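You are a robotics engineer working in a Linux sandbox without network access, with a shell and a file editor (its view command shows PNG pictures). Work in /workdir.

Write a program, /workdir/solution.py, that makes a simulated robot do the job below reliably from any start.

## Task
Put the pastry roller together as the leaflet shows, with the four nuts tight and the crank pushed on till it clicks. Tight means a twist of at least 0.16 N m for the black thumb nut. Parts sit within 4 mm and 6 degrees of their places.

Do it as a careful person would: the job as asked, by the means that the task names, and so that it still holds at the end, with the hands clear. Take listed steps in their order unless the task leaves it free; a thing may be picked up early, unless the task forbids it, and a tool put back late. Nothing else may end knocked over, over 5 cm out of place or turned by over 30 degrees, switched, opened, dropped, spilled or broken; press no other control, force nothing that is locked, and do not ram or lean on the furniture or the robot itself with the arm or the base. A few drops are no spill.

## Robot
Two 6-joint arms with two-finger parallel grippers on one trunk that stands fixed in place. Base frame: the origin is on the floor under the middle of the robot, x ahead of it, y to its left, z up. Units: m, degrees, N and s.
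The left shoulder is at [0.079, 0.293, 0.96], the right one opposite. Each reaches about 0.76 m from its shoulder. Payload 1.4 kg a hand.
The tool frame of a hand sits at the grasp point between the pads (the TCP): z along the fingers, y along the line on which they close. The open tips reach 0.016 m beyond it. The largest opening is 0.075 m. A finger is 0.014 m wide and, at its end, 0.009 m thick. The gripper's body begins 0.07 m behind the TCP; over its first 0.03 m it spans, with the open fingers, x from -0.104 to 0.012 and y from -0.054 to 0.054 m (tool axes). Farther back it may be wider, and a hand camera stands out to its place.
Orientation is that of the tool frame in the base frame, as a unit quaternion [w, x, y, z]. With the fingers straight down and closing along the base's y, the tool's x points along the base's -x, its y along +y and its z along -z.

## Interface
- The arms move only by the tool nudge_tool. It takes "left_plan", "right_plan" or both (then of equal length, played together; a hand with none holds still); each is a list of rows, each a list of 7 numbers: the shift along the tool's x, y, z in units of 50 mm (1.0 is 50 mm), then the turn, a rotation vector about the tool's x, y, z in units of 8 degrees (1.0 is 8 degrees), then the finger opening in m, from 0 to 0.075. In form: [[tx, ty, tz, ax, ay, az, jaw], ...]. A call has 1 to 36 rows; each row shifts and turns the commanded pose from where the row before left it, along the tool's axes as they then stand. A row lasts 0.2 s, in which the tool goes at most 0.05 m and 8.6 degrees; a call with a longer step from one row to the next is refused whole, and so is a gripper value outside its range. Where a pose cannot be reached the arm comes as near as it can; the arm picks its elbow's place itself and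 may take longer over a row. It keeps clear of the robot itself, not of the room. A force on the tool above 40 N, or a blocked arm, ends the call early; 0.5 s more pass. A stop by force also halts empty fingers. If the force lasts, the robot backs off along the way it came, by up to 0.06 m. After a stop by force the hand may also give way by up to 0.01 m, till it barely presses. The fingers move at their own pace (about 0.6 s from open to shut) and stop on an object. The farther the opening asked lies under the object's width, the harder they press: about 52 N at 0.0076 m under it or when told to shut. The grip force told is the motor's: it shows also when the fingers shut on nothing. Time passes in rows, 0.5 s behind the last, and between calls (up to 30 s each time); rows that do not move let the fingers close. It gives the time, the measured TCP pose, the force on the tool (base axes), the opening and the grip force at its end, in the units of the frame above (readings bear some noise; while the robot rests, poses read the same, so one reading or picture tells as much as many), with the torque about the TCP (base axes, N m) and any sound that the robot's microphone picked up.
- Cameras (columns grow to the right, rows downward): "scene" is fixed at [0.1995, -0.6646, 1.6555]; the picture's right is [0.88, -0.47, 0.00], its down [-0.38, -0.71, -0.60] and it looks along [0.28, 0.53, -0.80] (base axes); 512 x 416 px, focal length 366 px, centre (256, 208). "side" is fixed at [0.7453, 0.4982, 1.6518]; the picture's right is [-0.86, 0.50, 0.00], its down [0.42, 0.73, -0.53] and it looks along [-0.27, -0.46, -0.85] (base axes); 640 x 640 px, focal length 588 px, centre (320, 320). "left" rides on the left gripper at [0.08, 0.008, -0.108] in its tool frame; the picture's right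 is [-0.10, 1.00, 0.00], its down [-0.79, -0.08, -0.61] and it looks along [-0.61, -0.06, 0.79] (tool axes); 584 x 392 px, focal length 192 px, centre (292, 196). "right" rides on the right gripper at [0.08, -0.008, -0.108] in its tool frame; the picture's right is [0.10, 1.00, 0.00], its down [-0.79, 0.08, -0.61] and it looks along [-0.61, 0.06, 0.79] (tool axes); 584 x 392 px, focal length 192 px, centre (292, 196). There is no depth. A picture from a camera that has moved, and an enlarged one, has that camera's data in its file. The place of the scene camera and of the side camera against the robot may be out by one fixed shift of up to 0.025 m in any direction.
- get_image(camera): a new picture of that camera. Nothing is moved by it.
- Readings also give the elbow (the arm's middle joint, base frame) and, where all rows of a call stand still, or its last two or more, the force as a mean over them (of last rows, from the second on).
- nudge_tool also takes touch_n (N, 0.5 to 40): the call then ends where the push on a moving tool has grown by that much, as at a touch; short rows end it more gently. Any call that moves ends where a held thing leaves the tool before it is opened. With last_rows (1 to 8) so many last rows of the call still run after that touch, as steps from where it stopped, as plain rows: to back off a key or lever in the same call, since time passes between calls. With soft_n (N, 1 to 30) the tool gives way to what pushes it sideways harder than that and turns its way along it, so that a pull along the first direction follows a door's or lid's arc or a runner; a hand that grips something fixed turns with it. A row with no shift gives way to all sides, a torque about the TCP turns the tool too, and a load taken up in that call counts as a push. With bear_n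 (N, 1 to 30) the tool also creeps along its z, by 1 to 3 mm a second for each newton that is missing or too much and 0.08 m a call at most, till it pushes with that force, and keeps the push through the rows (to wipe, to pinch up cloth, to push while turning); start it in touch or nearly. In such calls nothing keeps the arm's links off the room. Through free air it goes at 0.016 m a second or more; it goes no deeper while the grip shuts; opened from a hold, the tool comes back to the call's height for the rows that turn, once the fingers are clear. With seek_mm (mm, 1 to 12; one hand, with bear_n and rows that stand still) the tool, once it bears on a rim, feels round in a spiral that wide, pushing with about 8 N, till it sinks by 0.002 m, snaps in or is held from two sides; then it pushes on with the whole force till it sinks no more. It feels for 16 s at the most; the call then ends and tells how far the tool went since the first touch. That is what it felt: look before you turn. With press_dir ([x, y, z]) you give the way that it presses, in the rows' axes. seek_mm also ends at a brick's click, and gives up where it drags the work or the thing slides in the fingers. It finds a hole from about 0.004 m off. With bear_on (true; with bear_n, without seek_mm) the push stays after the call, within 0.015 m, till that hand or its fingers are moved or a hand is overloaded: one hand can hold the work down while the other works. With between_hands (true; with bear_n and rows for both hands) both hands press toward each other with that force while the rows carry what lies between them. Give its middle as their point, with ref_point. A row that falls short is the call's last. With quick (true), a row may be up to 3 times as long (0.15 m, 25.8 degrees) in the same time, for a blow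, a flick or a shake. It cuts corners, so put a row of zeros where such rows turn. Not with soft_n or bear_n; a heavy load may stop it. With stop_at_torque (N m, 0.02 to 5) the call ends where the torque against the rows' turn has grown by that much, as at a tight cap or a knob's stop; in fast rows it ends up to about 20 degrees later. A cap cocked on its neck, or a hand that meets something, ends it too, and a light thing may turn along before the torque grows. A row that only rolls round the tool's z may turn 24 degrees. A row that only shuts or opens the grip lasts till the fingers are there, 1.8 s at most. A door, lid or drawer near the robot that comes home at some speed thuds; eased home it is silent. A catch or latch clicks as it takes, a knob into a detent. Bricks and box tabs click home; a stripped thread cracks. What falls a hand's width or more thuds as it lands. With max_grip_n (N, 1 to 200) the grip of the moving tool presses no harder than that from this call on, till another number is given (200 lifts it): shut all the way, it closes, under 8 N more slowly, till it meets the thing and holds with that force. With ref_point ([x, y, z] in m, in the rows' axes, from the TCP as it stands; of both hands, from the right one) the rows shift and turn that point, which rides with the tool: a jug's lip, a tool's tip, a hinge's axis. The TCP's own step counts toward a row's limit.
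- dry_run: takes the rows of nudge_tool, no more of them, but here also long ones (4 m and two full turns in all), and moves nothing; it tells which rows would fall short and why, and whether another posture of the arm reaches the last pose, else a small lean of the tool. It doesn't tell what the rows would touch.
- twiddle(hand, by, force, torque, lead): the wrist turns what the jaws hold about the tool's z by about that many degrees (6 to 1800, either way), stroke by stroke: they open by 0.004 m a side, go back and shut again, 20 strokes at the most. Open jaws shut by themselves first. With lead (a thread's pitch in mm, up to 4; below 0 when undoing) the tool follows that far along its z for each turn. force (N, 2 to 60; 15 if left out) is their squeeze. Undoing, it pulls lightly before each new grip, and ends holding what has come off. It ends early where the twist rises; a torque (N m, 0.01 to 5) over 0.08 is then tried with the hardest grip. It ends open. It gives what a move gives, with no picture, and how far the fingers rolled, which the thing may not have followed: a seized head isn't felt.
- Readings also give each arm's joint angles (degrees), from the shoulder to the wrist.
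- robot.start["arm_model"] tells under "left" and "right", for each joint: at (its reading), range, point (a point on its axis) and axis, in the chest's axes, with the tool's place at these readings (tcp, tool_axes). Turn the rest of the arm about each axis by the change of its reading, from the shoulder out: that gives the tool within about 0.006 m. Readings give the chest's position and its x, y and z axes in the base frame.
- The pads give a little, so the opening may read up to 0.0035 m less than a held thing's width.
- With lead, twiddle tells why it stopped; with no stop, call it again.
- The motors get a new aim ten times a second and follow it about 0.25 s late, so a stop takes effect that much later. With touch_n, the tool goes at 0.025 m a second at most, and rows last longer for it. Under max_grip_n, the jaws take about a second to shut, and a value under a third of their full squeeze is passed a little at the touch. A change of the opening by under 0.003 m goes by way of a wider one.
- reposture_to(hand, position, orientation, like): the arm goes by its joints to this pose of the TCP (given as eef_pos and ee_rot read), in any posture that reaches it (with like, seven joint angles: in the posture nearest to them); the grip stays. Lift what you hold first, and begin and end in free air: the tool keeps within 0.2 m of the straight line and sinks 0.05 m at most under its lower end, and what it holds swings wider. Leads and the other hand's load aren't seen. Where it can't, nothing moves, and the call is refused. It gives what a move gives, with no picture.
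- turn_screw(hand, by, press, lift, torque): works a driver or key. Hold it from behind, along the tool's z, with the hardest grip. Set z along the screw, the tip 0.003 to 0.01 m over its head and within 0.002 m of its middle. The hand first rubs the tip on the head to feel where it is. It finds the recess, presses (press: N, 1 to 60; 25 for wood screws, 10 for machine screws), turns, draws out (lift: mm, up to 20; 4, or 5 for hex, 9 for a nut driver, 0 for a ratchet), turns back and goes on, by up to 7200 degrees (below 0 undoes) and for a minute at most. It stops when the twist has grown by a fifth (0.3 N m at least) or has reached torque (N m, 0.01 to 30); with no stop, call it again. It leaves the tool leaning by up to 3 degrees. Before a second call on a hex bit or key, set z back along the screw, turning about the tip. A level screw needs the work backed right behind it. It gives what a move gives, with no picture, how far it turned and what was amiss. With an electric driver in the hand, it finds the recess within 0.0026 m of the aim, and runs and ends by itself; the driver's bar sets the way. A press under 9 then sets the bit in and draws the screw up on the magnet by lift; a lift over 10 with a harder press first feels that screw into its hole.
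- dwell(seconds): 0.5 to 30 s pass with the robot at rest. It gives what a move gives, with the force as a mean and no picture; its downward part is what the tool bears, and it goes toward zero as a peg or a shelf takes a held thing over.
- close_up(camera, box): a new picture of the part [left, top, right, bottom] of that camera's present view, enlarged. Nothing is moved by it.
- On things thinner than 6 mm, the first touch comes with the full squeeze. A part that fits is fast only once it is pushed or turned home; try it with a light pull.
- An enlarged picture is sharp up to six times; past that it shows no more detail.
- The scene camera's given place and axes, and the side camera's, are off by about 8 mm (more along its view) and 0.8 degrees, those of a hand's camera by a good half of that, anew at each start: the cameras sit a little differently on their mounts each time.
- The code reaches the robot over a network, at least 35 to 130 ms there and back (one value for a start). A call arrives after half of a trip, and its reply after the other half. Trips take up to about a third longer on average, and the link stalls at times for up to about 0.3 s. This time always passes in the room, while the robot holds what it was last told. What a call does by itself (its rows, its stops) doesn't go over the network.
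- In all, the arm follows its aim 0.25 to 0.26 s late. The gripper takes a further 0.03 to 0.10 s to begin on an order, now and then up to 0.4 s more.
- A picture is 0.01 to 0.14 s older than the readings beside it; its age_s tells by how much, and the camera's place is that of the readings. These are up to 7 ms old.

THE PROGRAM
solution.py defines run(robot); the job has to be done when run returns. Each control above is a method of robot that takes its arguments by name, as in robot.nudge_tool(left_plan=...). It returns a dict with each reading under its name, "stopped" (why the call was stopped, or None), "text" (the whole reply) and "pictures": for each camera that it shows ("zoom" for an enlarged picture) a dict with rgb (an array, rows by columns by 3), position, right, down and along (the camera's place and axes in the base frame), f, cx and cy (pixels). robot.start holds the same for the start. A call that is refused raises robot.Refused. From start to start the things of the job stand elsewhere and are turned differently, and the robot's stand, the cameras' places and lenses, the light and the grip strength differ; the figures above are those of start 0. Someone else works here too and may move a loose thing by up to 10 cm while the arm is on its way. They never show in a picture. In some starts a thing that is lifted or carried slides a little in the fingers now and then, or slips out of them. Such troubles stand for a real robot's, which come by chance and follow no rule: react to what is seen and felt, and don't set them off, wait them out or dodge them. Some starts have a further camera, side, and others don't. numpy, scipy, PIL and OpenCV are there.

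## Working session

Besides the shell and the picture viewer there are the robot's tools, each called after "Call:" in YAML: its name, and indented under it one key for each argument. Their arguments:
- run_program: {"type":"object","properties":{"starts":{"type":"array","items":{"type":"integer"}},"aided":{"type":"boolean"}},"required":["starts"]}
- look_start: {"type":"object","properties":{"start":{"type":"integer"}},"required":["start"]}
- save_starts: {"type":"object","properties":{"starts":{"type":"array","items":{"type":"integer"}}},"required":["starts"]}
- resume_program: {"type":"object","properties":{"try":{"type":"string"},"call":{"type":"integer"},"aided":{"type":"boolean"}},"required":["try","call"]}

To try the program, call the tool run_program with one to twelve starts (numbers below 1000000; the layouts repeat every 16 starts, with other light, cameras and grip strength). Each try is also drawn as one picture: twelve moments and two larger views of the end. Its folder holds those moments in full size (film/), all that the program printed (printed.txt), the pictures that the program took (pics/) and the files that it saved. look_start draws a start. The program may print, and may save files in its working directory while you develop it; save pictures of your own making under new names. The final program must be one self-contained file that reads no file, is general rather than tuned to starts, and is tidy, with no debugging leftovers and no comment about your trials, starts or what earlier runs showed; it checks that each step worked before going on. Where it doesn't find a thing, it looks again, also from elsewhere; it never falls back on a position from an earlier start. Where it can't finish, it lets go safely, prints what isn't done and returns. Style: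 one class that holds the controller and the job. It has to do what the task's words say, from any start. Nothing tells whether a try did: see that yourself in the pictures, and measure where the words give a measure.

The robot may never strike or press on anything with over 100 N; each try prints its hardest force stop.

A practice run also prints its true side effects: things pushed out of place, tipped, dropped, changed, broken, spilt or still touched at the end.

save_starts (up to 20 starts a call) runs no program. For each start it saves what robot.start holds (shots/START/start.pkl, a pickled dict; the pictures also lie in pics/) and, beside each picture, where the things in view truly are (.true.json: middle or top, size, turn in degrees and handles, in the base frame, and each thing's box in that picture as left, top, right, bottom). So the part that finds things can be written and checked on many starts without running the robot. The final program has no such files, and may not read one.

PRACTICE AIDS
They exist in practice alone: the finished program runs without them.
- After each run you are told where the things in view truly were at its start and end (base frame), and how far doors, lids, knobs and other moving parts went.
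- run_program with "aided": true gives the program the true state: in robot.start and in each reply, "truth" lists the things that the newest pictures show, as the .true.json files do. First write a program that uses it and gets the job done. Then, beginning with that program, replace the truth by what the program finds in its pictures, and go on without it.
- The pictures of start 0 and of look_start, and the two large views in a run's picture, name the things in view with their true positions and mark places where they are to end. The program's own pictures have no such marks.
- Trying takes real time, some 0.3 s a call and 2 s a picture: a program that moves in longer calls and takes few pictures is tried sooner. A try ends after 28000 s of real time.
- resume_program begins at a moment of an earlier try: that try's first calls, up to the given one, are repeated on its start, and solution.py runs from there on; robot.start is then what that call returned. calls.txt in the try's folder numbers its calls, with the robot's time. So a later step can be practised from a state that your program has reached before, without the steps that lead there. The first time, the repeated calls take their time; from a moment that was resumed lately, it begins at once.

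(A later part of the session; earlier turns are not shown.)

View /tmp/m.png

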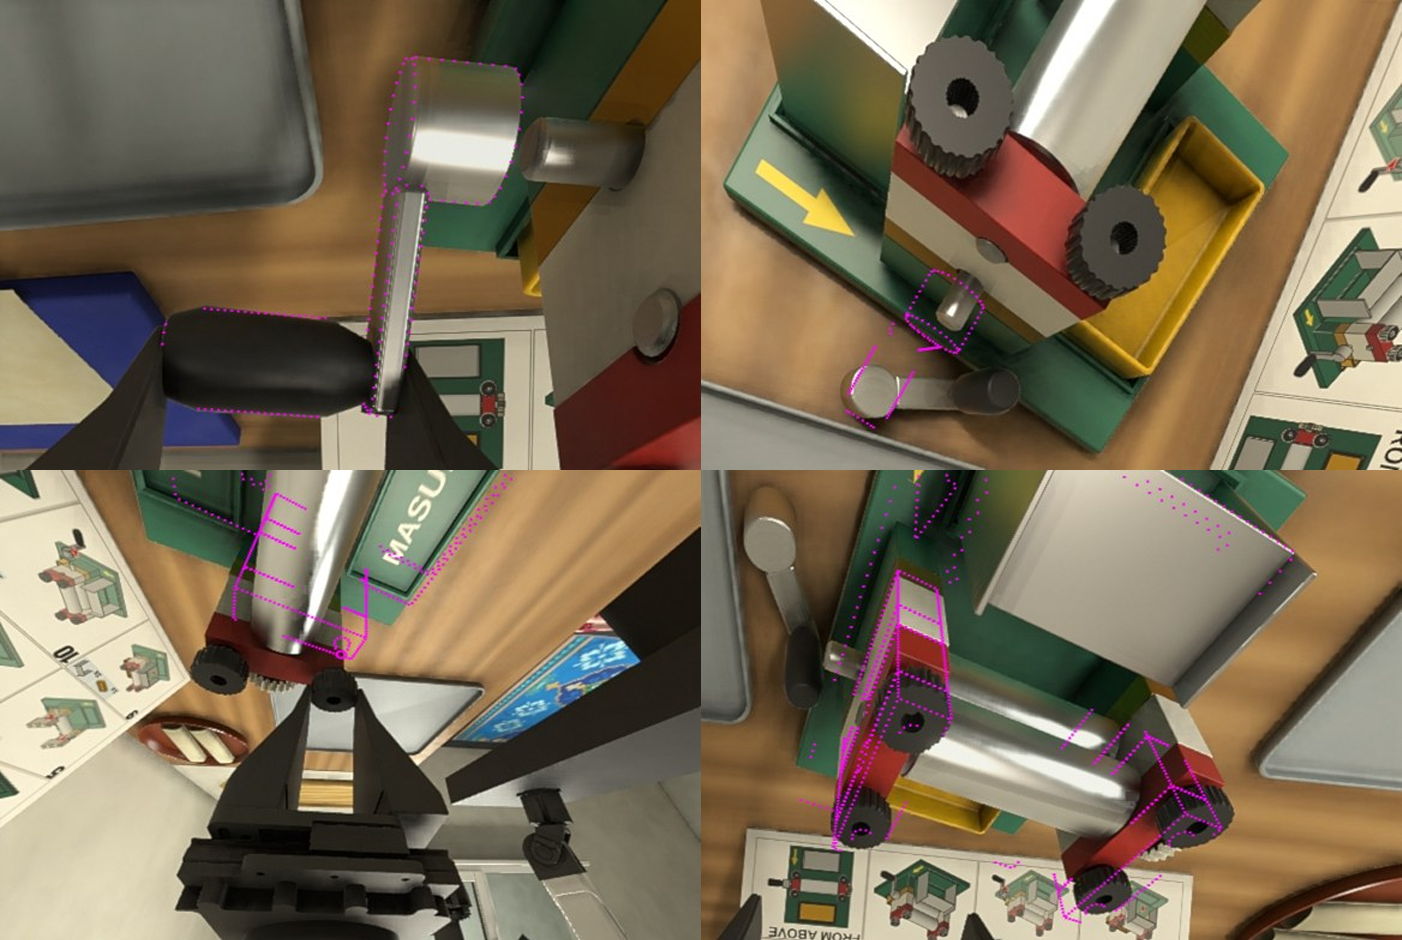

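```bash
cd /workdir; wc -l src/*.py; cat mk.sh; cat dev/r6.py; cat dev/wrap.py
```

```text
   224 src/a_geo.py
   349 src/b_shape.py
   248 src/c_vis.py
   612 src/d_ctl.py
   173 src/e_plan.py
   318 src/f_act.py
    87 src/g_nut.py
    36 src/h_crank.py
    89 src/i_job.py
  2136 total
#!/bin/bash
cd /workdir; cat src/*.py > dev/core.py; cat dev/core.py dev/wrap.py "$@" > solution.py; python3 -m py_compile solution.py
def run(robot):
    a=Dev(robot)
    try:
        a.work()
    except Exception: print(traceback.format_exc()[-500:]); a.dump()
    import resource; log('END cpu %.0f mem %.0f'%(time.process_time(),resource.getrusage(0).ru_maxrss/1e3))


# ===== development wrapper =====
import pickle, time, traceback
np.set_printoptions(linewidth=200, suppress=True, precision=2)
_LOG = open('log.txt', 'w', buffering=1)
def S6(x): return np.round(np.r_[x[:3]*1e3, x[3:]], 1)
def P6(T): return np.round(np.r_[T[:3,3]*1e3, np.degrees(np.arctan2(T[1,0],T[0,0])), np.degrees(np.arccos(np.clip(T[2,2],-1,1)))], 1)
class Spy:
    def __init__(s, r): s._r=r; s.start=r.start; s.Refused=r.Refused; s.n=0; s.truth=r.start.get('truth'); s.t=r.start.get('t',0); s.last=None
    def __getattr__(s, name):
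        f=getattr(s._r,name)
        def call(**k):
            s.n+=1; r=f(**k); s.last=r; s.t=r.get('t',s.t)
            if r.get('truth') is not None and r.get('pictures'): s.truth=r['truth']
            if r.get('stopped'): log('   STOPPED', name, r['stopped'])
            for key in r:
                if 'out of reach' in key or 'sound' in key or 'heard' in key: log('   NOTE', key, r[key])
            return r
        return call
SPY=[None]
def log(*a): print('[%d %.0f]'%(SPY[0].n, SPY[0].t), *a, file=_LOG)
_fit=fit; LASTFIT=[]
def fit(body, pose, pictures, covariance, widths, blocks=None, mean=None):
    f=_fit(body,pose,pictures,covariance,widths,blocks,mean); LASTFIT.append((body,Record(**vars(f)),pictures,blocks,pose)); del LASTFIT[:-18]; return f
_locate=locate; LASTLOC=[None]; LASTLOCS=[]
def locate(body,pose,picture,*a,**k):
    f=_locate(body,pose,picture,*a,**k); f.picture=picture; LASTLOC[0]=f; LASTLOCS.append(f); del LASTLOCS[:-12]; return f
def overlay(picture, items, name):
    im=np.ascontiguousarray(picture.rgb[:,:,::-1])
    for body,pose,blocks,col in items:
        pts=act(pose,outline(body,pose,picture)[0]); pts=pts[in_view(picture,pts,blocks)]
        for u in project(picture,pts): cv2.circle(im,(int(u[0]*16),int(u[1]*16)),8,col,-1,cv2.LINE_AA,4)
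    cv2.imwrite(name,im,[cv2.IMWRITE_JPEG_QUALITY,88])
class Dev(Assembler):
    def __init__(s, robot):
        SPY[0]=Spy(robot); s.shots=[]; s.small=[]; super().__init__(SPY[0])
    def photo(s, arm, box=None):
        p=super().photo(arm,box); p.n=SPY[0].n; p.truth=SPY[0].truth; open('shots.txt','a').write('%d\n'%p.n)
        s.shots.append(dict(n=p.n,arm=arm.name,q=p.q,gap=p.gap,f=p.f,centre=p.centre,pose=p.pose,tool=p.tool,white=p.white,truth=p.truth,box=box)); return p
    def calibrate_mount(s, arm):
        m=arm.mount.copy(); ok=super().calibrate_mount(arm); log('mount',arm.name,ok,S6(untwist(m@inv(arm.mount))),'score %.2f'%max(f[1].score for f in LASTFIT[-18:]),arm.white); return ok
    def sight_base(s, pictures, *a, **k):
        b=s.base_pose(s.state); r=super().sight_base(pictures,*a,**k); body,f,_,blocks,_=LASTFIT[-1]
        log('base',pictures[0].arm.name,'pic',pictures[0].n,'score %.2f share %.2f'%(f.score,f.share),'innov',S6(untwist(inv(b)@f.pose)),'->',s.state[-4:]*[1e3,1e3,1e3,1],'' if r.good else 'FAILED')
        if not r.good or f.score<.45: overlay(pictures[0],[(body,f.pose,blocks,(255,0,255))],'o%04d_base.jpg'%pictures[0].n)
        return r
    def sight(s, thing, picture, *a, **k):
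        b=thing.pose; r=super().sight(thing,picture,*a,**k); f=LASTLOC[0]
        log('sight',thing.kind,'pic',picture.n,'merit %.2f score %.2f share %.2f'%(f.merit,f.score,f.share),'moved',S6(untwist(inv(b)@f.pose)),'' if r else 'FAILED')
        picture.items=getattr(picture,'items',[])+[(thing.body,f.pose,s.blocks(thing),(255,0,255) if r else (0,0,255))]
        overlay(picture,picture.items,'o%04d_sight.jpg'%picture.n); return r
    def sight_around(s, thing, picture):
        super().sight_around(thing,picture); overlay(picture,picture.items+[(t.body,t.pose,None,(255,255,0)) for t in s.loose('tray')],'o%04d_sight.jpg'%picture.n)
    def inspect(s, arm, *a, **k):
        g=arm.grip; r=False
        try: super().inspect(arm,*a,**k); r=True
        finally:
            f=LASTLOC[0]; picture=f.picture
            log('inspect' if s.holding(arm) else 'EMPTY',arm.load.kind,'pic',picture.n,'merit %.2f score %.2f share %.2f gap %.1f'%(f.merit,f.score,f.share,arm.gap*1e3),'moved',S6(untwist(inv(picture.tool)@f.pose@inv(g))),'' if r else 'FAILED')
            overlay(picture,[(arm.load.body,f.pose,None,(255,0,255))],'o%04d_hand.jpg'%picture.n)
    def pick(s, plan):
        log('PICK',plan.thing.kind,plan.arm.name,'cost %.1f skew %d gap %.0f'%(plan.cost,plan.skew,plan.gap*1e3),'tool',P6(plan.tool),'grip',S6(untwist(inv(plan.grip)))[:3]); super().pick(plan)
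    def seating(s, thing, seat, *a):
        del LASTLOCS[:]
        try: r=super().seating(thing,seat,*a); log('SEATED',thing.kind,S6(r),'merits',np.array([f.merit for f in LASTLOCS])); return r
        finally:
            if LASTLOCS: f=max(LASTLOCS,key=lambda f:f.merit); p=f.picture; overlay(p,[(thing.body,f.pose,s.blocks(thing),(255,0,255))],'o%04d_seat.jpg'%p.n)
    def recover(s, e, seat):
        log('SETBACK',e); print('[%d]'%SPY[0].n,e); s.dump('back%d.pkl'%SPY[0].n); super().recover(e,seat)
    def drag(s, thing):
        log('DRAG',thing.kind,P6(thing.pose)); super().drag(thing)
    def set_jaws(s, arm, opening, **k):
        r=super().set_jaws(arm,opening,**k)
        if opening==0: log('  shut %.1f'%(arm.gap*1e3))
        return r
    def refind(s, thing, *a):
        p=thing.pose; super().refind(thing,*a); log('REFIND',thing.kind,P6(p),'->',P6(thing.pose),'missing' if thing.missing else '')
    def search(s, kind, count, pictures, *a, **k):
        r=super().search(kind,count,pictures,*a,**k); log('search',kind,len(pictures),*['%s %.2f'%(P6(t.pose),t.merit) for t in r]); return r
    def turn_nut(s, arm, tools):
        r=super().turn_nut(arm,tools); log('  stroke',len(tools),r,'T',s.reply[arm.name+'_torque'],'F',s.reply[arm.name+'_contact_force'],'gap %.1f'%(arm.gap*1e3)); return r
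    def install(s, seat):
        k=[x is seat for x in LEAFLET].index(True); k=k+100*any(t.home and t.seat is seat.pose for t in s.things); log('STEP',k,seat.kind); super().install(seat); s.dump('s%d.pkl'%(k+1)); log('DUMP',k+1)
    def push_crank(s, arm, start):
        r=super().push_crank(arm,start); log('PUSH',s.clicked,'%.0f mm'%(apart(start,r)[0]*1e3),'F',s.base.pose[:3,:3].T@s.reply[arm.name+'_contact_force']); return r
    def release(s, arm, *a):
        log('  release',arm.load.kind,P6(inv(s.base.pose)@s.pose(arm)@arm.grip)); super().release(arm,*a)
    def enter(s, arm, seat):
        s.entering=True
        try: return super().enter(arm,seat)
        finally: s.entering=False
    def view_machine(s, arm):
        r=super().view_machine(arm); s.seen=r[1]; return r
    def follow(s, arm, path, *a, **k):
        r=super().follow(arm,path,*a,**k)
        if getattr(s,'entering',0) and len(a) and np.ndim(a[0])==0 and a[0]==0.006:
            log('  ENTER',r,'aim',P6(inv(s.seen)@s.pose(arm,path[-1])@arm.grip),'at',P6(inv(s.seen)@s.pose(arm)@arm.grip),'F',s.seen[:3,:3].T@s.reply[arm.name+'_contact_force'])
        return r
    def glide(s, arm, goal, *a, **k):
        r=super().glide(arm,goal,*a,**k)
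        if not r or miss(s.pose(arm),goal)>5*MM: log('    glide',r,'off',S6(np.r_[origin(s.pose(arm)-goal),untwist(inv(goal)@s.pose(arm))[3:]]),'F',s.reply[arm.name+'_contact_force'])
        return r
    def survey(s):
        super().survey()
        for t in s.things: log('thing',t.kind,P6(t.pose),'%.2f'%getattr(t,'merit',0),'%.2f'%getattr(t,'stub',0))
        s.dump('s0.pkl'); log('DUMP',0)
    def press(s, *a):
        log('PRESS'); super().press(*a)
    def settle(s, arm, goal, *a, **k):
        n=SPY[0].n; e=S6(untwist(inv(goal)@s.pose(arm))); super().settle(arm,goal,*a,**k); log('  settle',SPY[0].n-n,e,'->',S6(untwist(inv(goal)@s.pose(arm))))
    def send(s, arm, aims, **k):
        a0,q0=arm.aim,arm.q; r=super().send(arm,aims,**k)
        open('joints.txt','a').write(' '.join(['%d %d %d %d %d'%(SPY[0].n,arm.name=='right',r,arm.load is not None,len(aims))]+['%.3f'%v for v in np.r_[a0,q0,arm.aim,arm.q,arm.way,arm.stickiness]])+'\n'); return r
    def drive(s, arm, goal, relief):
        ok=super().drive(arm,goal,relief)
        if not ok: log('drive failed',arm.name,arm.q,goal)
        return ok
    def dump(s, name='state.pkl', **more):
        pickle.dump(dict(state=s.state,doubt=s.doubt,arms=[dict(vars(a),load=None if a.load is None else [t is a.load for t in s.things].index(True)) for a in s.arms],things=[{k:v for k,v in vars(t).items() if k!='body'} for t in s.things],shots=s.shots,far=s.far,level=s.level,**more),open(name,'wb'))
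    def restore(s, name):
        d=pickle.load(open(name,'rb')); s.state,s.doubt=d['state'],d['doubt']; s.far=d.get('far',.62); s.level=d.get('level')
        s.things=[Record(**{'home':t['seat'] is not None,'misses':0,'regrasps':0,'astray':False,'missing':False,**t},body=SHAPES[t['kind']]) for t in d['things']]; s.base=s.things[0]
        for t in s.things:
            if t.seat is not None: t.seat=min([x for x in LEAFLET if x.kind==t.kind],key=lambda x:norm(origin(x.pose-t.seat))).pose
        s.arms=[Record(**{'mishaps':[],**a}) for a in d['arms']]
        for a in s.arms:
            if not hasattr(a,'stickiness'): a.stickiness=np.full(6,.9)
            if not hasattr(a,'f'): a.f=[x['f'] for x in d['shots'] if x['arm']==a.name][0]; a.size=(584,392)
        for a in s.arms: a.load=None if a.load is None else s.things[a.load]
        return d
```

```bash
cd /workdir; cat src/a_geo.py src/b_shape.py
```

```text
"""Puts the pastry roller together.

Every part is a small edge model that is fitted to the hand cameras' pictures.  The machine's
base doubles as the target on which the arms calibrate themselves.  Poses are 4 x 4 matrices in
metres, angles are in degrees, and the drawings of the parts are in millimetres.
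"""
from contextlib import suppress
from itertools import chain
from types import SimpleNamespace as Record

import cv2
import numpy as np
from scipy.spatial import ConvexHull
from scipy.spatial.transform import Rotation

MM = 1e-3
X, Y, Z = range(3)
EX, EY, EZ = AXES = np.eye(3)
SIDE = {"left": 1, "right": -1}
norm = np.linalg.norm


# ------------------------------------------------------------------------------------ geometry

def unit(v):
    return v / (norm(v, axis=-1, keepdims=True) + 1e-12)


def shift(x=0.0, y=0.0, z=0.0):
    offset = np.stack(np.broadcast_arrays(x, y, z), -1)
    pose = np.tile(np.eye(4), offset.shape[:-1] + (1, 1))
    pose[..., :3, 3] = offset
    return pose


def turn(axis, degrees):
    angle = np.radians(degrees)
    pose = np.tile(np.eye(4), np.shape(angle) + (1, 1))
    i, j = (axis + 1) % 3, (axis + 2) % 3
    pose[..., i, i] = pose[..., j, j] = np.cos(angle)
    pose[..., j, i], pose[..., i, j] = np.sin(angle), -np.sin(angle)
    return pose


def inv(pose):
    return np.linalg.inv(pose)


def origin(pose):
    return pose[..., :3, 3]


def act(pose, points):
    return points @ np.swapaxes(pose[..., :3, :3], -1, -2) + pose[..., None, :3, 3]


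def twist(x):
    """The pose that belongs to a shift and a rotation vector in degrees."""
    x = np.asarray(x, float)
    pose = shift(x[..., 0], x[..., 1], x[..., 2])
    spin = Rotation.from_rotvec(x[..., 3:].reshape(-1, 3), degrees=True)
    pose[..., :3, :3] = spin.as_matrix().reshape(x.shape[:-1] + (3, 3))
    return pose


def untwist(pose):
    spin = Rotation.from_matrix(pose[..., :3, :3].reshape(-1, 3, 3)).as_rotvec(degrees=True)
    return np.concatenate([origin(pose), spin.reshape(pose.shape[:-2] + (3,))], -1)


def apart(a, b):
    """The distance and the angle between two poses."""
    x = untwist(inv(a) @ b)
    return norm(x[..., :3], axis=-1), norm(x[..., 3:], axis=-1)


def miss(a, b, way=np.zeros(3)):
    """One measure (m) for the gap between two poses; it counts little along the given way."""
    gap, way = origin(a - b), unit(way)
    return np.hypot(norm(gap - 0.7 * way * (gap @ way)), 0.03 * np.radians(apart(a, b)[1]))


def between(a, b, fractions):
    return a @ twist(np.outer(fractions, untwist(inv(a) @ b)))


def spiral(width, count, turns=3):
    """Shifts in the x-y plane that circle out to the width and back."""
    phase = np.linspace(0, np.pi, count)
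    radius = width * np.sin(phase)
    return shift(radius * np.cos(2 * turns * phase), radius * np.sin(2 * turns * phase))


def scatter(radius, spacing):
    """Points that cover a disc evenly, from its middle outward; the middle comes twice."""
    k = np.r_[0, np.arange((2 * radius / spacing) ** 2)]
    return spacing / 2 * np.sqrt(k)[:, None] * turn(Z, 137.5 * k)[:, :2, 0]


def heading(pose):
    return np.degrees(np.arctan2(pose[..., 1, 0], pose[..., 0, 0]))


def around(pose, radius):
    """The square area (x0, x1, y0, y1) around a pose."""
    return (origin(pose)[:2, None] + [-radius, radius]).ravel()


def grid(*axes):
    return [a.ravel() for a in np.meshgrid(*axes, indexing="ij")]


def spread(shifts, turns, pose=np.eye(4), pivot=np.zeros(3)):
    """The covariance of a pose in its own axes, from deviations (mm, degrees) in outer axes."""
    back = np.kron(np.eye(2), pose[:3, :3].T)
    back[:3, 3:] = np.radians(np.cross(pivot, pose[:3, :3]).T)
    return back @ np.diag(np.r_[np.ones(3) * shifts * MM, np.ones(3) * turns] ** 2) @ back.T


def ramp(value, none, full):
    return np.clip((value - none) / (full - none), 0, 1)


# ---------------------------------------------------------------------------------- kinematics

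SHOULDER = {hand: np.array([0.06, 0.3 * side, 0.96]) for hand, side in SIDE.items()}
HIP, UPPER_ARM, FOREARM, WRIST, ELBOW_BEND = 0.02, 0.264, 0.2522, 0.074, 13.76
FLANGE_TO_TCP = shift(0.044, 0, 0.1663)
JOINT_LOW = np.array([-115, -80, 30, -87, -87, -117])
JOINT_HIGH = np.array([115, 116, 170, 87, 87, 117])
OVERRUN = np.array([2, 2, 5, 0.5, 0.5, 0.5])    # how far an aim may lie beyond these limits


def link_pitches(q):
    return np.cumsum(q[..., 1:4], -1) - [0, ELBOW_BEND, 0]


def friction(q):
    """How far each joint trails its aim; at the shoulder that grows with the arm's reach."""
    moment = np.abs(np.sin(np.radians(link_pitches(q))) @ [0.54, 0.315, 0.072])
    return np.array([0.2, 0.16 + moment, 0.48, 0.31, 0.33, 0.3])


def forward(hand, q):
    """The tool's pose, the elbow and the wrist for the joint angles q."""
    swing = shift(*SHOULDER[hand]) @ turn(Z, q[..., 0]) @ shift(HIP)
    links = swing[..., None, :, :] @ turn(Y, link_pitches(q))
    lengths = np.array([[UPPER_ARM], [FOREARM], [WRIST]])
    joints = origin(swing)[..., None, :] + np.cumsum(links[..., :3, 2] * lengths, -2)
    flange = links[..., 2, :, :] @ turn(X, q[..., 4]) @ turn(Z, q[..., 5])
    flange[..., :3, 3] = joints[..., 2, :]
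    return flange @ FLANGE_TO_TCP, joints[..., 0, :], joints[..., 1, :]


def to_polar(q):
    """Joint angles as swing, the wrist's radius and height, pitch and the last two joints."""
    pitch = link_pitches(q)
    radius = np.sin(np.radians(pitch[..., :2])) @ [UPPER_ARM, FOREARM]
    height = np.cos(np.radians(pitch[..., :2])) @ [UPPER_ARM, FOREARM]
    return np.stack([q[..., 0], radius, height, pitch[..., 2], q[..., 4], q[..., 5]], -1)


def from_polar(p):
    swing, radius, height, pitch, lean, roll = np.moveaxis(p, -1, 0)
    fold = (radius ** 2 + height ** 2 - UPPER_ARM ** 2 - FOREARM ** 2) / (2 * UPPER_ARM * FOREARM)
    fold = np.arccos(np.clip(fold, -1, 1))
    shoulder = np.degrees(np.arctan2(radius, height)
                          - np.arctan2(FOREARM * np.sin(fold), UPPER_ARM + FOREARM * np.cos(fold)))
    elbow = np.degrees(fold) + ELBOW_BEND
    return np.stack([swing, shoulder, elbow, pitch - shoulder - elbow, lean, roll], -1)


def backward(hand, pose):
    """The joint angles for a pose of the tool; beyond the joints' limits if it is out of reach."""
    flange = pose @ inv(FLANGE_TO_TCP)
    x, y, z = np.moveaxis(origin(flange) - SHOULDER[hand], -1, 0)
    swing = np.degrees(np.arctan2(y, x))
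    m = turn(Z, -swing) @ flange
    pitch = np.arctan2(m[..., 0, 2], m[..., 2, 2]) % (2 * np.pi)
    lean = np.arcsin(np.clip(-m[..., 1, 2], -1, 1))
    roll = np.arctan2(m[..., 1, 0], m[..., 1, 1])
    return from_polar(np.stack([swing, np.hypot(x, y) - HIP - WRIST * np.sin(pitch),
                                z - WRIST * np.cos(pitch), *np.degrees([pitch, lean, roll])], -1))


def slack(q):
    """How far the tightest joint is from its limit."""
    return np.minimum(q - JOINT_LOW, JOINT_HIGH - q).min(-1)


def leeway(q):
    """The slack of the joints; an arm that is almost stretched out has little."""
    return np.minimum(slack(q), (q[..., 2] - 28) / 2)


def hanging(yaw, pitch=0.0, roll=0.0):
    """A tool that points down, then leans away from its camera's side by the pitch."""
    return turn(Z, yaw) @ turn(Y, 180 - np.asarray(pitch)) @ turn(X, roll)


# An arm's errors: joint offsets, sag of three links, place of its foot, place of its tool.
ARM_ERRORS = np.r_[0.7, 1.0, 1.5, 2.5, 1.7, 2.2, 0.4, 0.4, 0.4,
                   7 * MM, 4 * MM, 4 * MM, 0.6, 0.8, 0.5, 3 * MM, 3 * MM, 3 * MM, 0.4, 0.4, 0.4]


def joint_errors(q, errors):
    sag = errors[..., 6:9] * np.sin(np.radians(link_pitches(q)))
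    return errors[..., :6] + sag @ np.eye(6)[1:4]


def foot_error(hand, errors):
    return shift(*SHOULDER[hand]) @ twist(errors[..., 9:15]) @ shift(*-SHOULDER[hand])


def true_pose(hand, q, errors):
    tool = forward(hand, q + joint_errors(q, errors))[0]
    return foot_error(hand, errors) @ tool @ twist(errors[..., 15:])


def true_joints(hand, pose, errors):
    q = backward(hand, inv(foot_error(hand, errors)) @ pose @ inv(twist(errors[15:])))
    return q - joint_errors(q - errors[:6], errors)


# -------------------------------------------------------------------------------------- shapes
# A shape has edges (point, tangent, the normals of two faces, radius of a rod's outline),
# convex solids, and spots of paint (point, normal, colour).

GREEN, GOLD, WHITE, RED, BLACK, STEEL, RIDGED, TIN = range(8)


def piece(edges=(), solids=(), paint=()):
    return Record(edges=list(edges), solids=list(solids), paint=list(paint))


def join(*pieces):
    return piece(*(sum((getattr(p, key) for p in pieces), []) for key in vars(piece())))


def lines(points, face=EZ, other=None, radius=0.0, step=2.5):
    points, edges = np.array(points, float), []
        count = max(1, round(norm(b - a) / step))
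        edges += [np.r_[a + (b - a) * (k + 0.5) / count, unit(b - a), face,
                        face if other is None else other, radius] for k in range(count)]
    return piece(edges)


def rectangle(x0, x1, y0, y1, z, step=2.5):
    return lines([(x0, y0, z), (x1, y0, z), (x1, y1, z), (x0, y1, z), (x0, y0, z)], step=step)


def spokes(axis, count):
    angle = np.arange(count)[:, None] * 2 * np.pi / count
    return np.roll(np.abs(axis), 1) * np.cos(angle) + np.roll(np.abs(axis), 2) * np.sin(angle)


def ring(centre, face, radius, rim=False):
    return piece([np.r_[centre + radius * d, np.cross(face, d), face, d if rim else face, 0]
                  for d in spokes(face, max(12, round(2.2 * radius)))])


def spots(points, normal, colour):
    return piece(paint=[np.r_[p, normal, colour] for p in points])


def box(low, high, colour=None, step=2.5):
    """A box; its edges are left out if the step is None."""
    ends = np.array([low, high], float)
    pieces = [piece(solids=[np.stack(grid(*ends.T), 1)])]
    for axis in range(3):
        u, v = (axis + 1) % 3, (axis + 2) % 3
        for i, j in zip(*grid((0, 1), (0, 1))) if step else ():
            edge = ends.copy()
            edge[:, u], edge[:, v] = ends[i, u], ends[j, v]
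            pieces.append(lines(edge, AXES[u] * (2 * i - 1), AXES[v] * (2 * j - 1), step=step))
        for i in (0, 1) if colour is not None else ():
            where = [[i] if k == axis else (0.15, 0.38, 0.62, 0.85) if extent > 50 else (0.2, 0.8)
                     for k, extent in enumerate(ends[1] - ends[0])]
            pieces.append(spots(ends[0] + np.stack(grid(*where), 1) * (ends[1] - ends[0]),
                                AXES[axis] * (2 * i - 1), colour))
    return join(*pieces)


def rod(a, b, radius, colour=None, ends=(True, True), step=2.5):
    a, b = np.array(a, float), np.array(b, float)
    axis = unit(b - a)
    around = spokes(axis, 10)
    pieces = [piece(solids=[np.r_[a + radius * around, b + radius * around]])]
    pieces += [lines([a, b], np.zeros(3), radius=r, step=step) for r in (radius, -radius) if step]
    for end, face, drawn in zip((a, b), (-axis, axis), ends):
        if drawn:
            pieces.append(ring(end, face, radius, rim=True))
        if drawn and colour is not None:
            pieces.append(spots(end + 0.7 * radius * around, face, colour))
    if colour is not None:
        pieces += [spots([a + (b - a) * k + radius * d for k in (0.3, 0.7)], d, colour)
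                   for d in around]
    return join(*pieces)


def shape(*pieces, rounded=False, **facts):
    whole = join(*pieces)
    edges, paint = np.reshape(whole.edges, (-1, 13)), np.reshape(whole.paint, (-1, 7))
    edges[:, [0, 1, 2, 12]] *= MM
    paint[:, :3] *= MM
    solids = [np.array(corners, float) * MM for corners in whole.solids]
    planes = [np.resize(np.unique(ConvexHull(corners).equations.round(6), axis=0), (12, 4))
              for corners in solids]
    return Record(edges=edges, paint=paint, solids=solids, planes=np.reshape(planes, (-1, 12, 4)),
                  corners=np.concatenate(solids or [edges[:, :3]]),
                  skin=skin(solids, 7 * MM) if solids else None, rounded=rounded, **facts)


def combined(bodies):
    """The edges and solids of several bodies, each in its pose, as one body."""
    edges = [np.c_[act(pose, body.edges[:, :3]),
                   (body.edges[:, 3:12].reshape(-1, 3) @ pose[:3, :3].T).reshape(-1, 9),
                   body.edges[:, 12]] for body, pose in bodies]
    return Record(edges=np.concatenate(edges), rounded=False,
                  planes=np.concatenate([body.planes @ inv(pose) for body, pose in bodies]))


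def skin(solids, step):
    """Points all over the surface of some solids."""
    points = []
    for corners in solids:
        for a, b, c in corners[ConvexHull(corners).simplices]:
            count = int(np.ceil(max(norm(a - b), norm(b - c), norm(c - a)) / step))
            u, v = grid(*[np.linspace(0, 1, count + 1)] * 2)
            points.append((a + np.outer(u, b - a) + np.outer(v, c - a))[u + v < 1.001])
    points = np.concatenate(points)
    first = np.unique(np.round(points / step), axis=0, return_index=True)[1]
    return np.concatenate([points[first], *solids])


STUDS = [(x, y) for x in (70, -70) for y in (28, -28)]
PLATE_TOP, STUD_TOP = 15, 145
FRAMES = {"pan": (45.2, 110.8), "feed table": (-109.2, -46.3)}


def base_shape():
    pieces = [box((-94.6, -114.8, 2), (94.6, 114.8, PLATE_TOP), step=5),
              spots(zip(*grid((-85, -30, 30, 65), (-102, -20, 20, 102), [PLATE_TOP])), EZ, GREEN)]
    for x, y in STUDS:
        pieces += [rod((x, y, PLATE_TOP), (x, y, STUD_TOP - 1), 3.95, ends=(False, False), step=7),
                   ring(np.array([x, y, STUD_TOP]), EZ, 3)]
    for y0, y1 in FRAMES.values():
        pieces += [rectangle(-58.6, 58.6, y0, y1, 19.8, step=7),
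                   rectangle(-56.1, 56.1, y0 + 2.5, y1 - 2.5, 19.8, step=7)]
    arrow = [(-3.5, -105.3), (3.5, -105.3), (3.5, -78.1), (9.4, -78.1), (0, -54.2), (-9.4, -78.1),
             (-3.5, -78.1), (-3.5, -105.3)]
    pieces += [lines([(78.2 + x, y, 16) for x, y in arrow]),
               spots([(78.2, y, 16) for y in range(-98, -62, 5)], EZ, GOLD)]
    return shape(*pieces, anchor=(0, 0, PLATE_TOP, GREEN), period=360, grain=8)


def block_shape(height, colour, grooves):
    pieces = [box((-11, -40, 0), (11, 40, height), colour)]
    for z, face in ((0, -EZ), (height, EZ)):
        pieces += [ring(np.array([0, y, z]), face, 5) for y in (28, -28)]
        if z in grooves:
            pieces[0].edges = [e for e in pieces[0].edges if abs(e[1]) > 6.6 or e[2] != z]
            pieces += [lines([(-11, y, z), (11, y, z)], face) for y in (6.6, -6.6)]
            pieces += [lines([(11 * side, 6.6 * np.cos(a), z - 6.6 * np.sin(a) * face[2])
                              for a in np.linspace(0, np.pi, 7)], EX * side, face)
                       for side in (1, -1)]
    return shape(*pieces, anchor=(0, 14, height / 2, colour), period=180, grain=4)


def roller_shape(end):
    return shape(rod((-56, 0, 0), (56, 0, 0), 19.4, STEEL),
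                 rod((56, 0, 0), (end, 0, 0), 6, ends=(False, True), step=1.2),
                 rod((-84, 0, 0), (-56, 0, 0), 6, ends=(False, False)),
                 rod((-95, 0, 0), (-84, 0, 0), 20.8, WHITE),
                 anchor=(-89.5, 0, 0, RIDGED), period=360, grain=5)


def nut_shape():
    return shape(rod((0, 0, 6), (0, 0, 18), 13.2, BLACK, step=2),
                 rod((0, 0, 0), (0, 0, 6), 8.5, ends=(True, False)),
                 ring(18 * EZ, EZ, 4.3), ring(0 * EZ, -EZ, 4.3),
                 anchor=(0, 0, 11, BLACK), period=0, grain=3)


def crank_shape():
    return shape(rod((0, 0, 0), (20, 0, 0), 12.8, STEEL), ring(0 * EX, -EX, 6.3),
                 box((14, 11, -8), (20, 58, 8)),
                 rod((30, 50, 0), (58, 50, 0), 11, BLACK, ends=(False, False), step=1.5),
                 rod((20, 50, 0), (65, 50, 0), 8, ends=(False, True), step=None),
                 anchor=(44, 50, 0, BLACK), period=360, grain=4)


def pan_shape():
    walls = [((-54, -27, 0), (54, -24, 25.5)), ((-54, 24, 0), (54, 27, 25.5)),
             ((-54, -27, 0), (-51, 27, 25.5)), ((51, -27, 0), (54, 27, 25.5))]
    outside = box((-53.8, -26.8, 0.5), (53.8, 26.8, 25), GOLD)
    rim = np.array([(-51, -24, 25), (51, -24, 25), (51, 24, 25), (-51, 24, 25), (-51, -24, 25)])
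    return shape(piece(outside.edges, paint=outside.paint),
                 *[lines([a, b], EZ, np.cross(EZ, unit(b - a))) for a, b in zip(rim, rim[1:])],
                 *[box(low, high, step=None) for low, high in walls],
                 rounded=True, anchor=(0, 0, 13, GOLD), period=180, grain=5)


def feed_table_shape():
    return shape(box((-54, -27, 0), (-51, 27, 94), step=4), box((51, -27, 0), (54, 27, 94), step=4),
                 box((-51, -27, 76), (51, 27, 79), STEEL, step=4),
                 anchor=(0, 0, 79, STEEL), period=180, grain=6)


TRAY, TRAY_RIM, TRAY_FLOOR = np.array([168.5, 134.5, 0]), 13.5, 4


def tray_shape():
    quarter, angle = grid(np.arange(4), (0.01, 30, 60, 89.99))
    outs = turn(Z, 90 * quarter + angle)[:, :3, 0]
    middles, pieces = np.sign(outs) * (TRAY - 18), []
    for k in range(len(outs)):
        middle, out = middles[[k - 1, k]], outs[[k - 1, k]]
        rim, inner, foot = middle + 18 * out + TRAY_RIM * EZ, middle + 15 * out, middle + 14 * out
        face = unit(out.sum(0))
        pieces += [lines(rim, EZ, face, step=8), lines(inner + TRAY_RIM * EZ, EZ, -face, step=8),
                   lines(foot, face, -EZ, step=8),
                   spots(np.linspace(*rim - 1.5 * out, 2 + int(norm(rim[1] - rim[0]) / 15)), EZ, TIN),
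                   piece(solids=[np.r_[rim, foot, inner + TRAY_RIM * EZ, foot - 3 * out]])]
    return shape(*pieces, rounded=True)


SHAPES = {"base": base_shape(), "tray": tray_shape(),
          "cradle": shape(*[box((x - 7, -15, -21), (x + 7, 15, 4), step=None) for x in (68, -68)]),
          "riser": block_shape(40, GREEN, ()),
          "lower bearing": block_shape(20, GOLD, (20,)),
          "middle bearing": block_shape(40, WHITE, (0, 40)),
          "cap": block_shape(20, RED, (0,)),
          "long roller": roller_shape(100), "short roller": roller_shape(82),
          "nut": nut_shape(), "pan": pan_shape(), "feed table": feed_table_shape(),
          "crank": crank_shape()}
BLOCKS = ("riser", "lower bearing", "middle bearing", "cap")


def rests(kind):
    """The ways in which a part can lie on the table, each with the turns that set it upright."""
    if "roller" in kind:
        return [(shift(z=25 * MM), 0)]
    if kind == "crank":
        return [(shift(z=13 * MM) @ turn(X, angle), 0) for angle in (-2, 182)]
    ways = [(np.eye(4), 0), (turn(X, 90), 1), (turn(X, 180), 2), (turn(Y, 90), 2)]
    if kind in FRAMES:
        ways.insert(1, (ways.pop()[0], 1))
    if kind in ("riser", "middle bearing"):
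        del ways[2]
    if kind == "nut":
        del ways[3]
    return [(shift(z=-act(way, SHAPES[kind].corners)[:, 2].min()) @ way, turns) for way, turns in ways]


# The outline of a finger as the hand's camera sees it; y counts from the pad.
FINGER_OUTLINE = [(7, 21.6, -44.4), (7, 17.7, -35), (7, 13.3, -24.5), (7, 8.3, -12.5),
                  (7, 7.2, -8.9), (7, 5.6, 0.2), (7, 4.2, 8.3), (7, 2.6, 16.8), (7, 0.1, 16),
                  (-3.9, 0.3, 17.6), (-7.5, 0.2, 13.1), (-11.5, 0.2, 8.6), (-17.1, 0.2, 2.7),
                  (-23.8, 0.6, -5.2), (-30.7, 1.2, -12.2), (-38.7, 1.7, -21.4), (-43.9, 2.1, -26.9)]
# Its sections: z, the x of its back, its thickness.
FINGER_SECTIONS = [(16, -7, 9), (-14, -37, 9.5), (-60, -104, 27)]
FINGER = shape(*[piece(solids=[[(x, y, z) for z, back, thick in FINGER_SECTIONS[k:k + 2]
                                for x in (7, back) for y in (0, thick)]]) for k in (0, 1)])
PALM = shape(box((-104, -54, -100), (12, 54, -60), step=None),
             rod((-44, 0, -260), (-44, 0, -100), 42, ends=(False, False), step=None),
             box((68, -24, -132), (101, 24, -98), step=None),
             box((0, -15, -150), (68, 15, -112), step=None))
PALM_SKIN = np.r_[skin(PALM.solids, 18 * MM),
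                  np.stack(grid(np.linspace(-104, 12, 18), np.linspace(-54, 54, 17), [-59]), 1) * MM]


def finger_poses(gap):
    return [np.diag([1, side, 1, 1]) @ shift(y=gap / 2) for side in (1, -1)]


def hand_skin(gap):
    shut = np.r_[PALM_SKIN, FINGER.skin, FINGER.skin * [1, -1, 1]]
    sides = np.repeat([0, 0.5, -0.5], [len(PALM_SKIN), len(FINGER.skin), len(FINGER.skin)])
    return shut + np.multiply.outer(gap, np.outer(sides, EY))


def fingers_shape(gap):
    return shape(*[lines((np.array(FINGER_OUTLINE) + [0, gap / MM / 2, 0]) * [1, side, 1],
                         np.array([0.6, 0, -0.8]), step=1.5) for side in (1, -1)])


# ------------------------------------------------------------------------------ holds and seats

PAD = 9 * MM                                 # from the TCP to the middle of the finger tips


def block_grips(height):
    return [(X, 22, grid([0], (0, 14, -14, 28, -28), height - np.array([15, 12, 8, 4.5, 1, -1.5]))),
            (Z, height, grid((0, 4.5, -4.5), (15, -15, 31, -31), [height / 2]))]


# How a part can be held: its axis along which the fingers close, its width there, and where.
GRIPS = {"riser": block_grips(40), "middle bearing": block_grips(40),
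         "lower bearing": block_grips(20), "cap": block_grips(20),
         "long roller": [(Y, 38.8, grid((-3, 12, -18), [0], [0]))],
         "short roller": [(Y, 38.8, grid((-3, 12, -18), [0], [0]))],
         "nut": [(Y, 27.6, grid([0], [0], (8, 11.5, 14, 17, 19.5)))],
         "pan": [(Y, 54, grid((0, 20, -20, 38, -38), [0], (12, 17, 22))),
                 (Y, 3, grid((0, 20, -20, 36, -36), (25.5, -25.5), (16, 22)))],
         "feed table": [(Y, 54, grid((0, 20, -20), [0], [77])),
                        (X, 3, grid((52.5, -52.5), (0, 14, -14), (91, 94)))],
         "crank": [(X, 51, grid([39.5], (50, 53), (0, 3))), (X, 20, grid([10], [0], (2, 5))),
                   (Y, 25.6, grid([3.5], [0], [2]))]}


def holds(kind, lying):
    """The tool's poses in a part's frame that hold it from above if it lies in one of the given
    poses, with their widths and costs."""
    poses, widths, costs = [], [], []
    for axis, width, points in GRIPS[kind]:
        points = np.stack(points, 1) * MM
        index, flip, pitch = grid(np.arange(len(points)), (0, 180), np.arange(0, 360, 7.5))
        frame = (turn(Z, 90), np.eye(4), turn(X, 90))[axis]
        poses.append(shift(*points[index].T) @ frame @ turn(Z, flip) @ turn(Y, pitch) @ shift(z=-PAD))
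        widths.append(np.full(len(index), width * MM))
        depths = (act(lying, SHAPES[kind].corners)[..., 2:].max(1) - act(lying, points)[..., 2]).max(0)
        costs.append(norm((points[index] - SHAPES[kind].skin.mean(0))[:, :2], axis=1) / 0.015
                     + 6 * ramp(depths[index], 4.5 * MM, -1.5 * MM) + ramp(depths[index], 12 * MM, 4.5 * MM))
    poses, widths, costs = map(np.concatenate, (poses, widths, costs))
    tools = lying[:, None] @ poses
    usable = ((tools[..., 2, 2] < -0.55) & (np.abs(tools[..., 2, 1]) < 0.3)).any(0)
    if "roller" in kind:
        usable &= poses[:, 2, 2] < 0
    return Record(poses=poses[usable], widths=widths[usable], costs=costs[usable])


def spins(kind):
    """The turns of a round part in its own frame that leave it as it is."""
    if "roller" in kind:
        return turn(X, np.arange(0, 360, 7.5))
    return turn(Z, np.arange(0, 360, 15) if kind == "nut" else [0])


def twins(kind):
    """All the turns of a part in its own frame that leave it as it is."""
    return turn(Z, [0, 180]) if kind in (*BLOCKS, *FRAMES) else spins(kind)


def seat(kind, x, y, z):
    """A part's place on the base (mm).

    It has all the part's poses there, its way in, the distance at which the part meets a rim if
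    it is off, its play at that rim, how far it may sink by itself, and the poses in which it may
    be found after that.
    """
    poses, way_in, rim, play, drop = twins(kind), (STUD_TOP + 8 - z) * EZ, STUD_TOP - z, 2.4, 0
    if kind in BLOCKS:
        drop = min(32, 134 - z)
    elif kind in FRAMES:
        way_in, rim, drop = 20 * EZ, 7, 45
    elif "roller" in kind:
        way_in, rim = way_in + 10 * EZ, 19
    landings = shift(z=np.arange(0, (8 if kind == "nut" else drop) + 3, 6) * MM)
    if kind == "crank":
        poses, way_in, rim, play = turn(X, np.arange(0, 360, 7.5)), 24 * EX, 11, 1.4
        landings = poses[::2]
    pose = shift(x * MM, y * MM, z * MM)
    return Record(kind=kind, pose=pose, poses=pose @ poses, way_in=way_in * MM, rim=rim * MM,
                  play=play * MM, drop=drop * MM, landings=pose @ landings)


LEAFLET = [*[seat("riser", x, 0, 15) for x in (70, -70)],
           *[seat("lower bearing", x, 0, 55) for x in (70, -70)], seat("long roller", 0, 0, 75),
           *[seat("middle bearing", x, 0, 75) for x in (70, -70)], seat("short roller", 0, 0, 115),
           *[seat("cap", x, 0, 115) for x in (70, -70)], *[seat("nut", x, y, 135) for x, y in STUDS],
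           seat("pan", 0, 78, 15), seat("feed table", 0, -77.7, 15), seat("crank", 86, 0, 75)]
```

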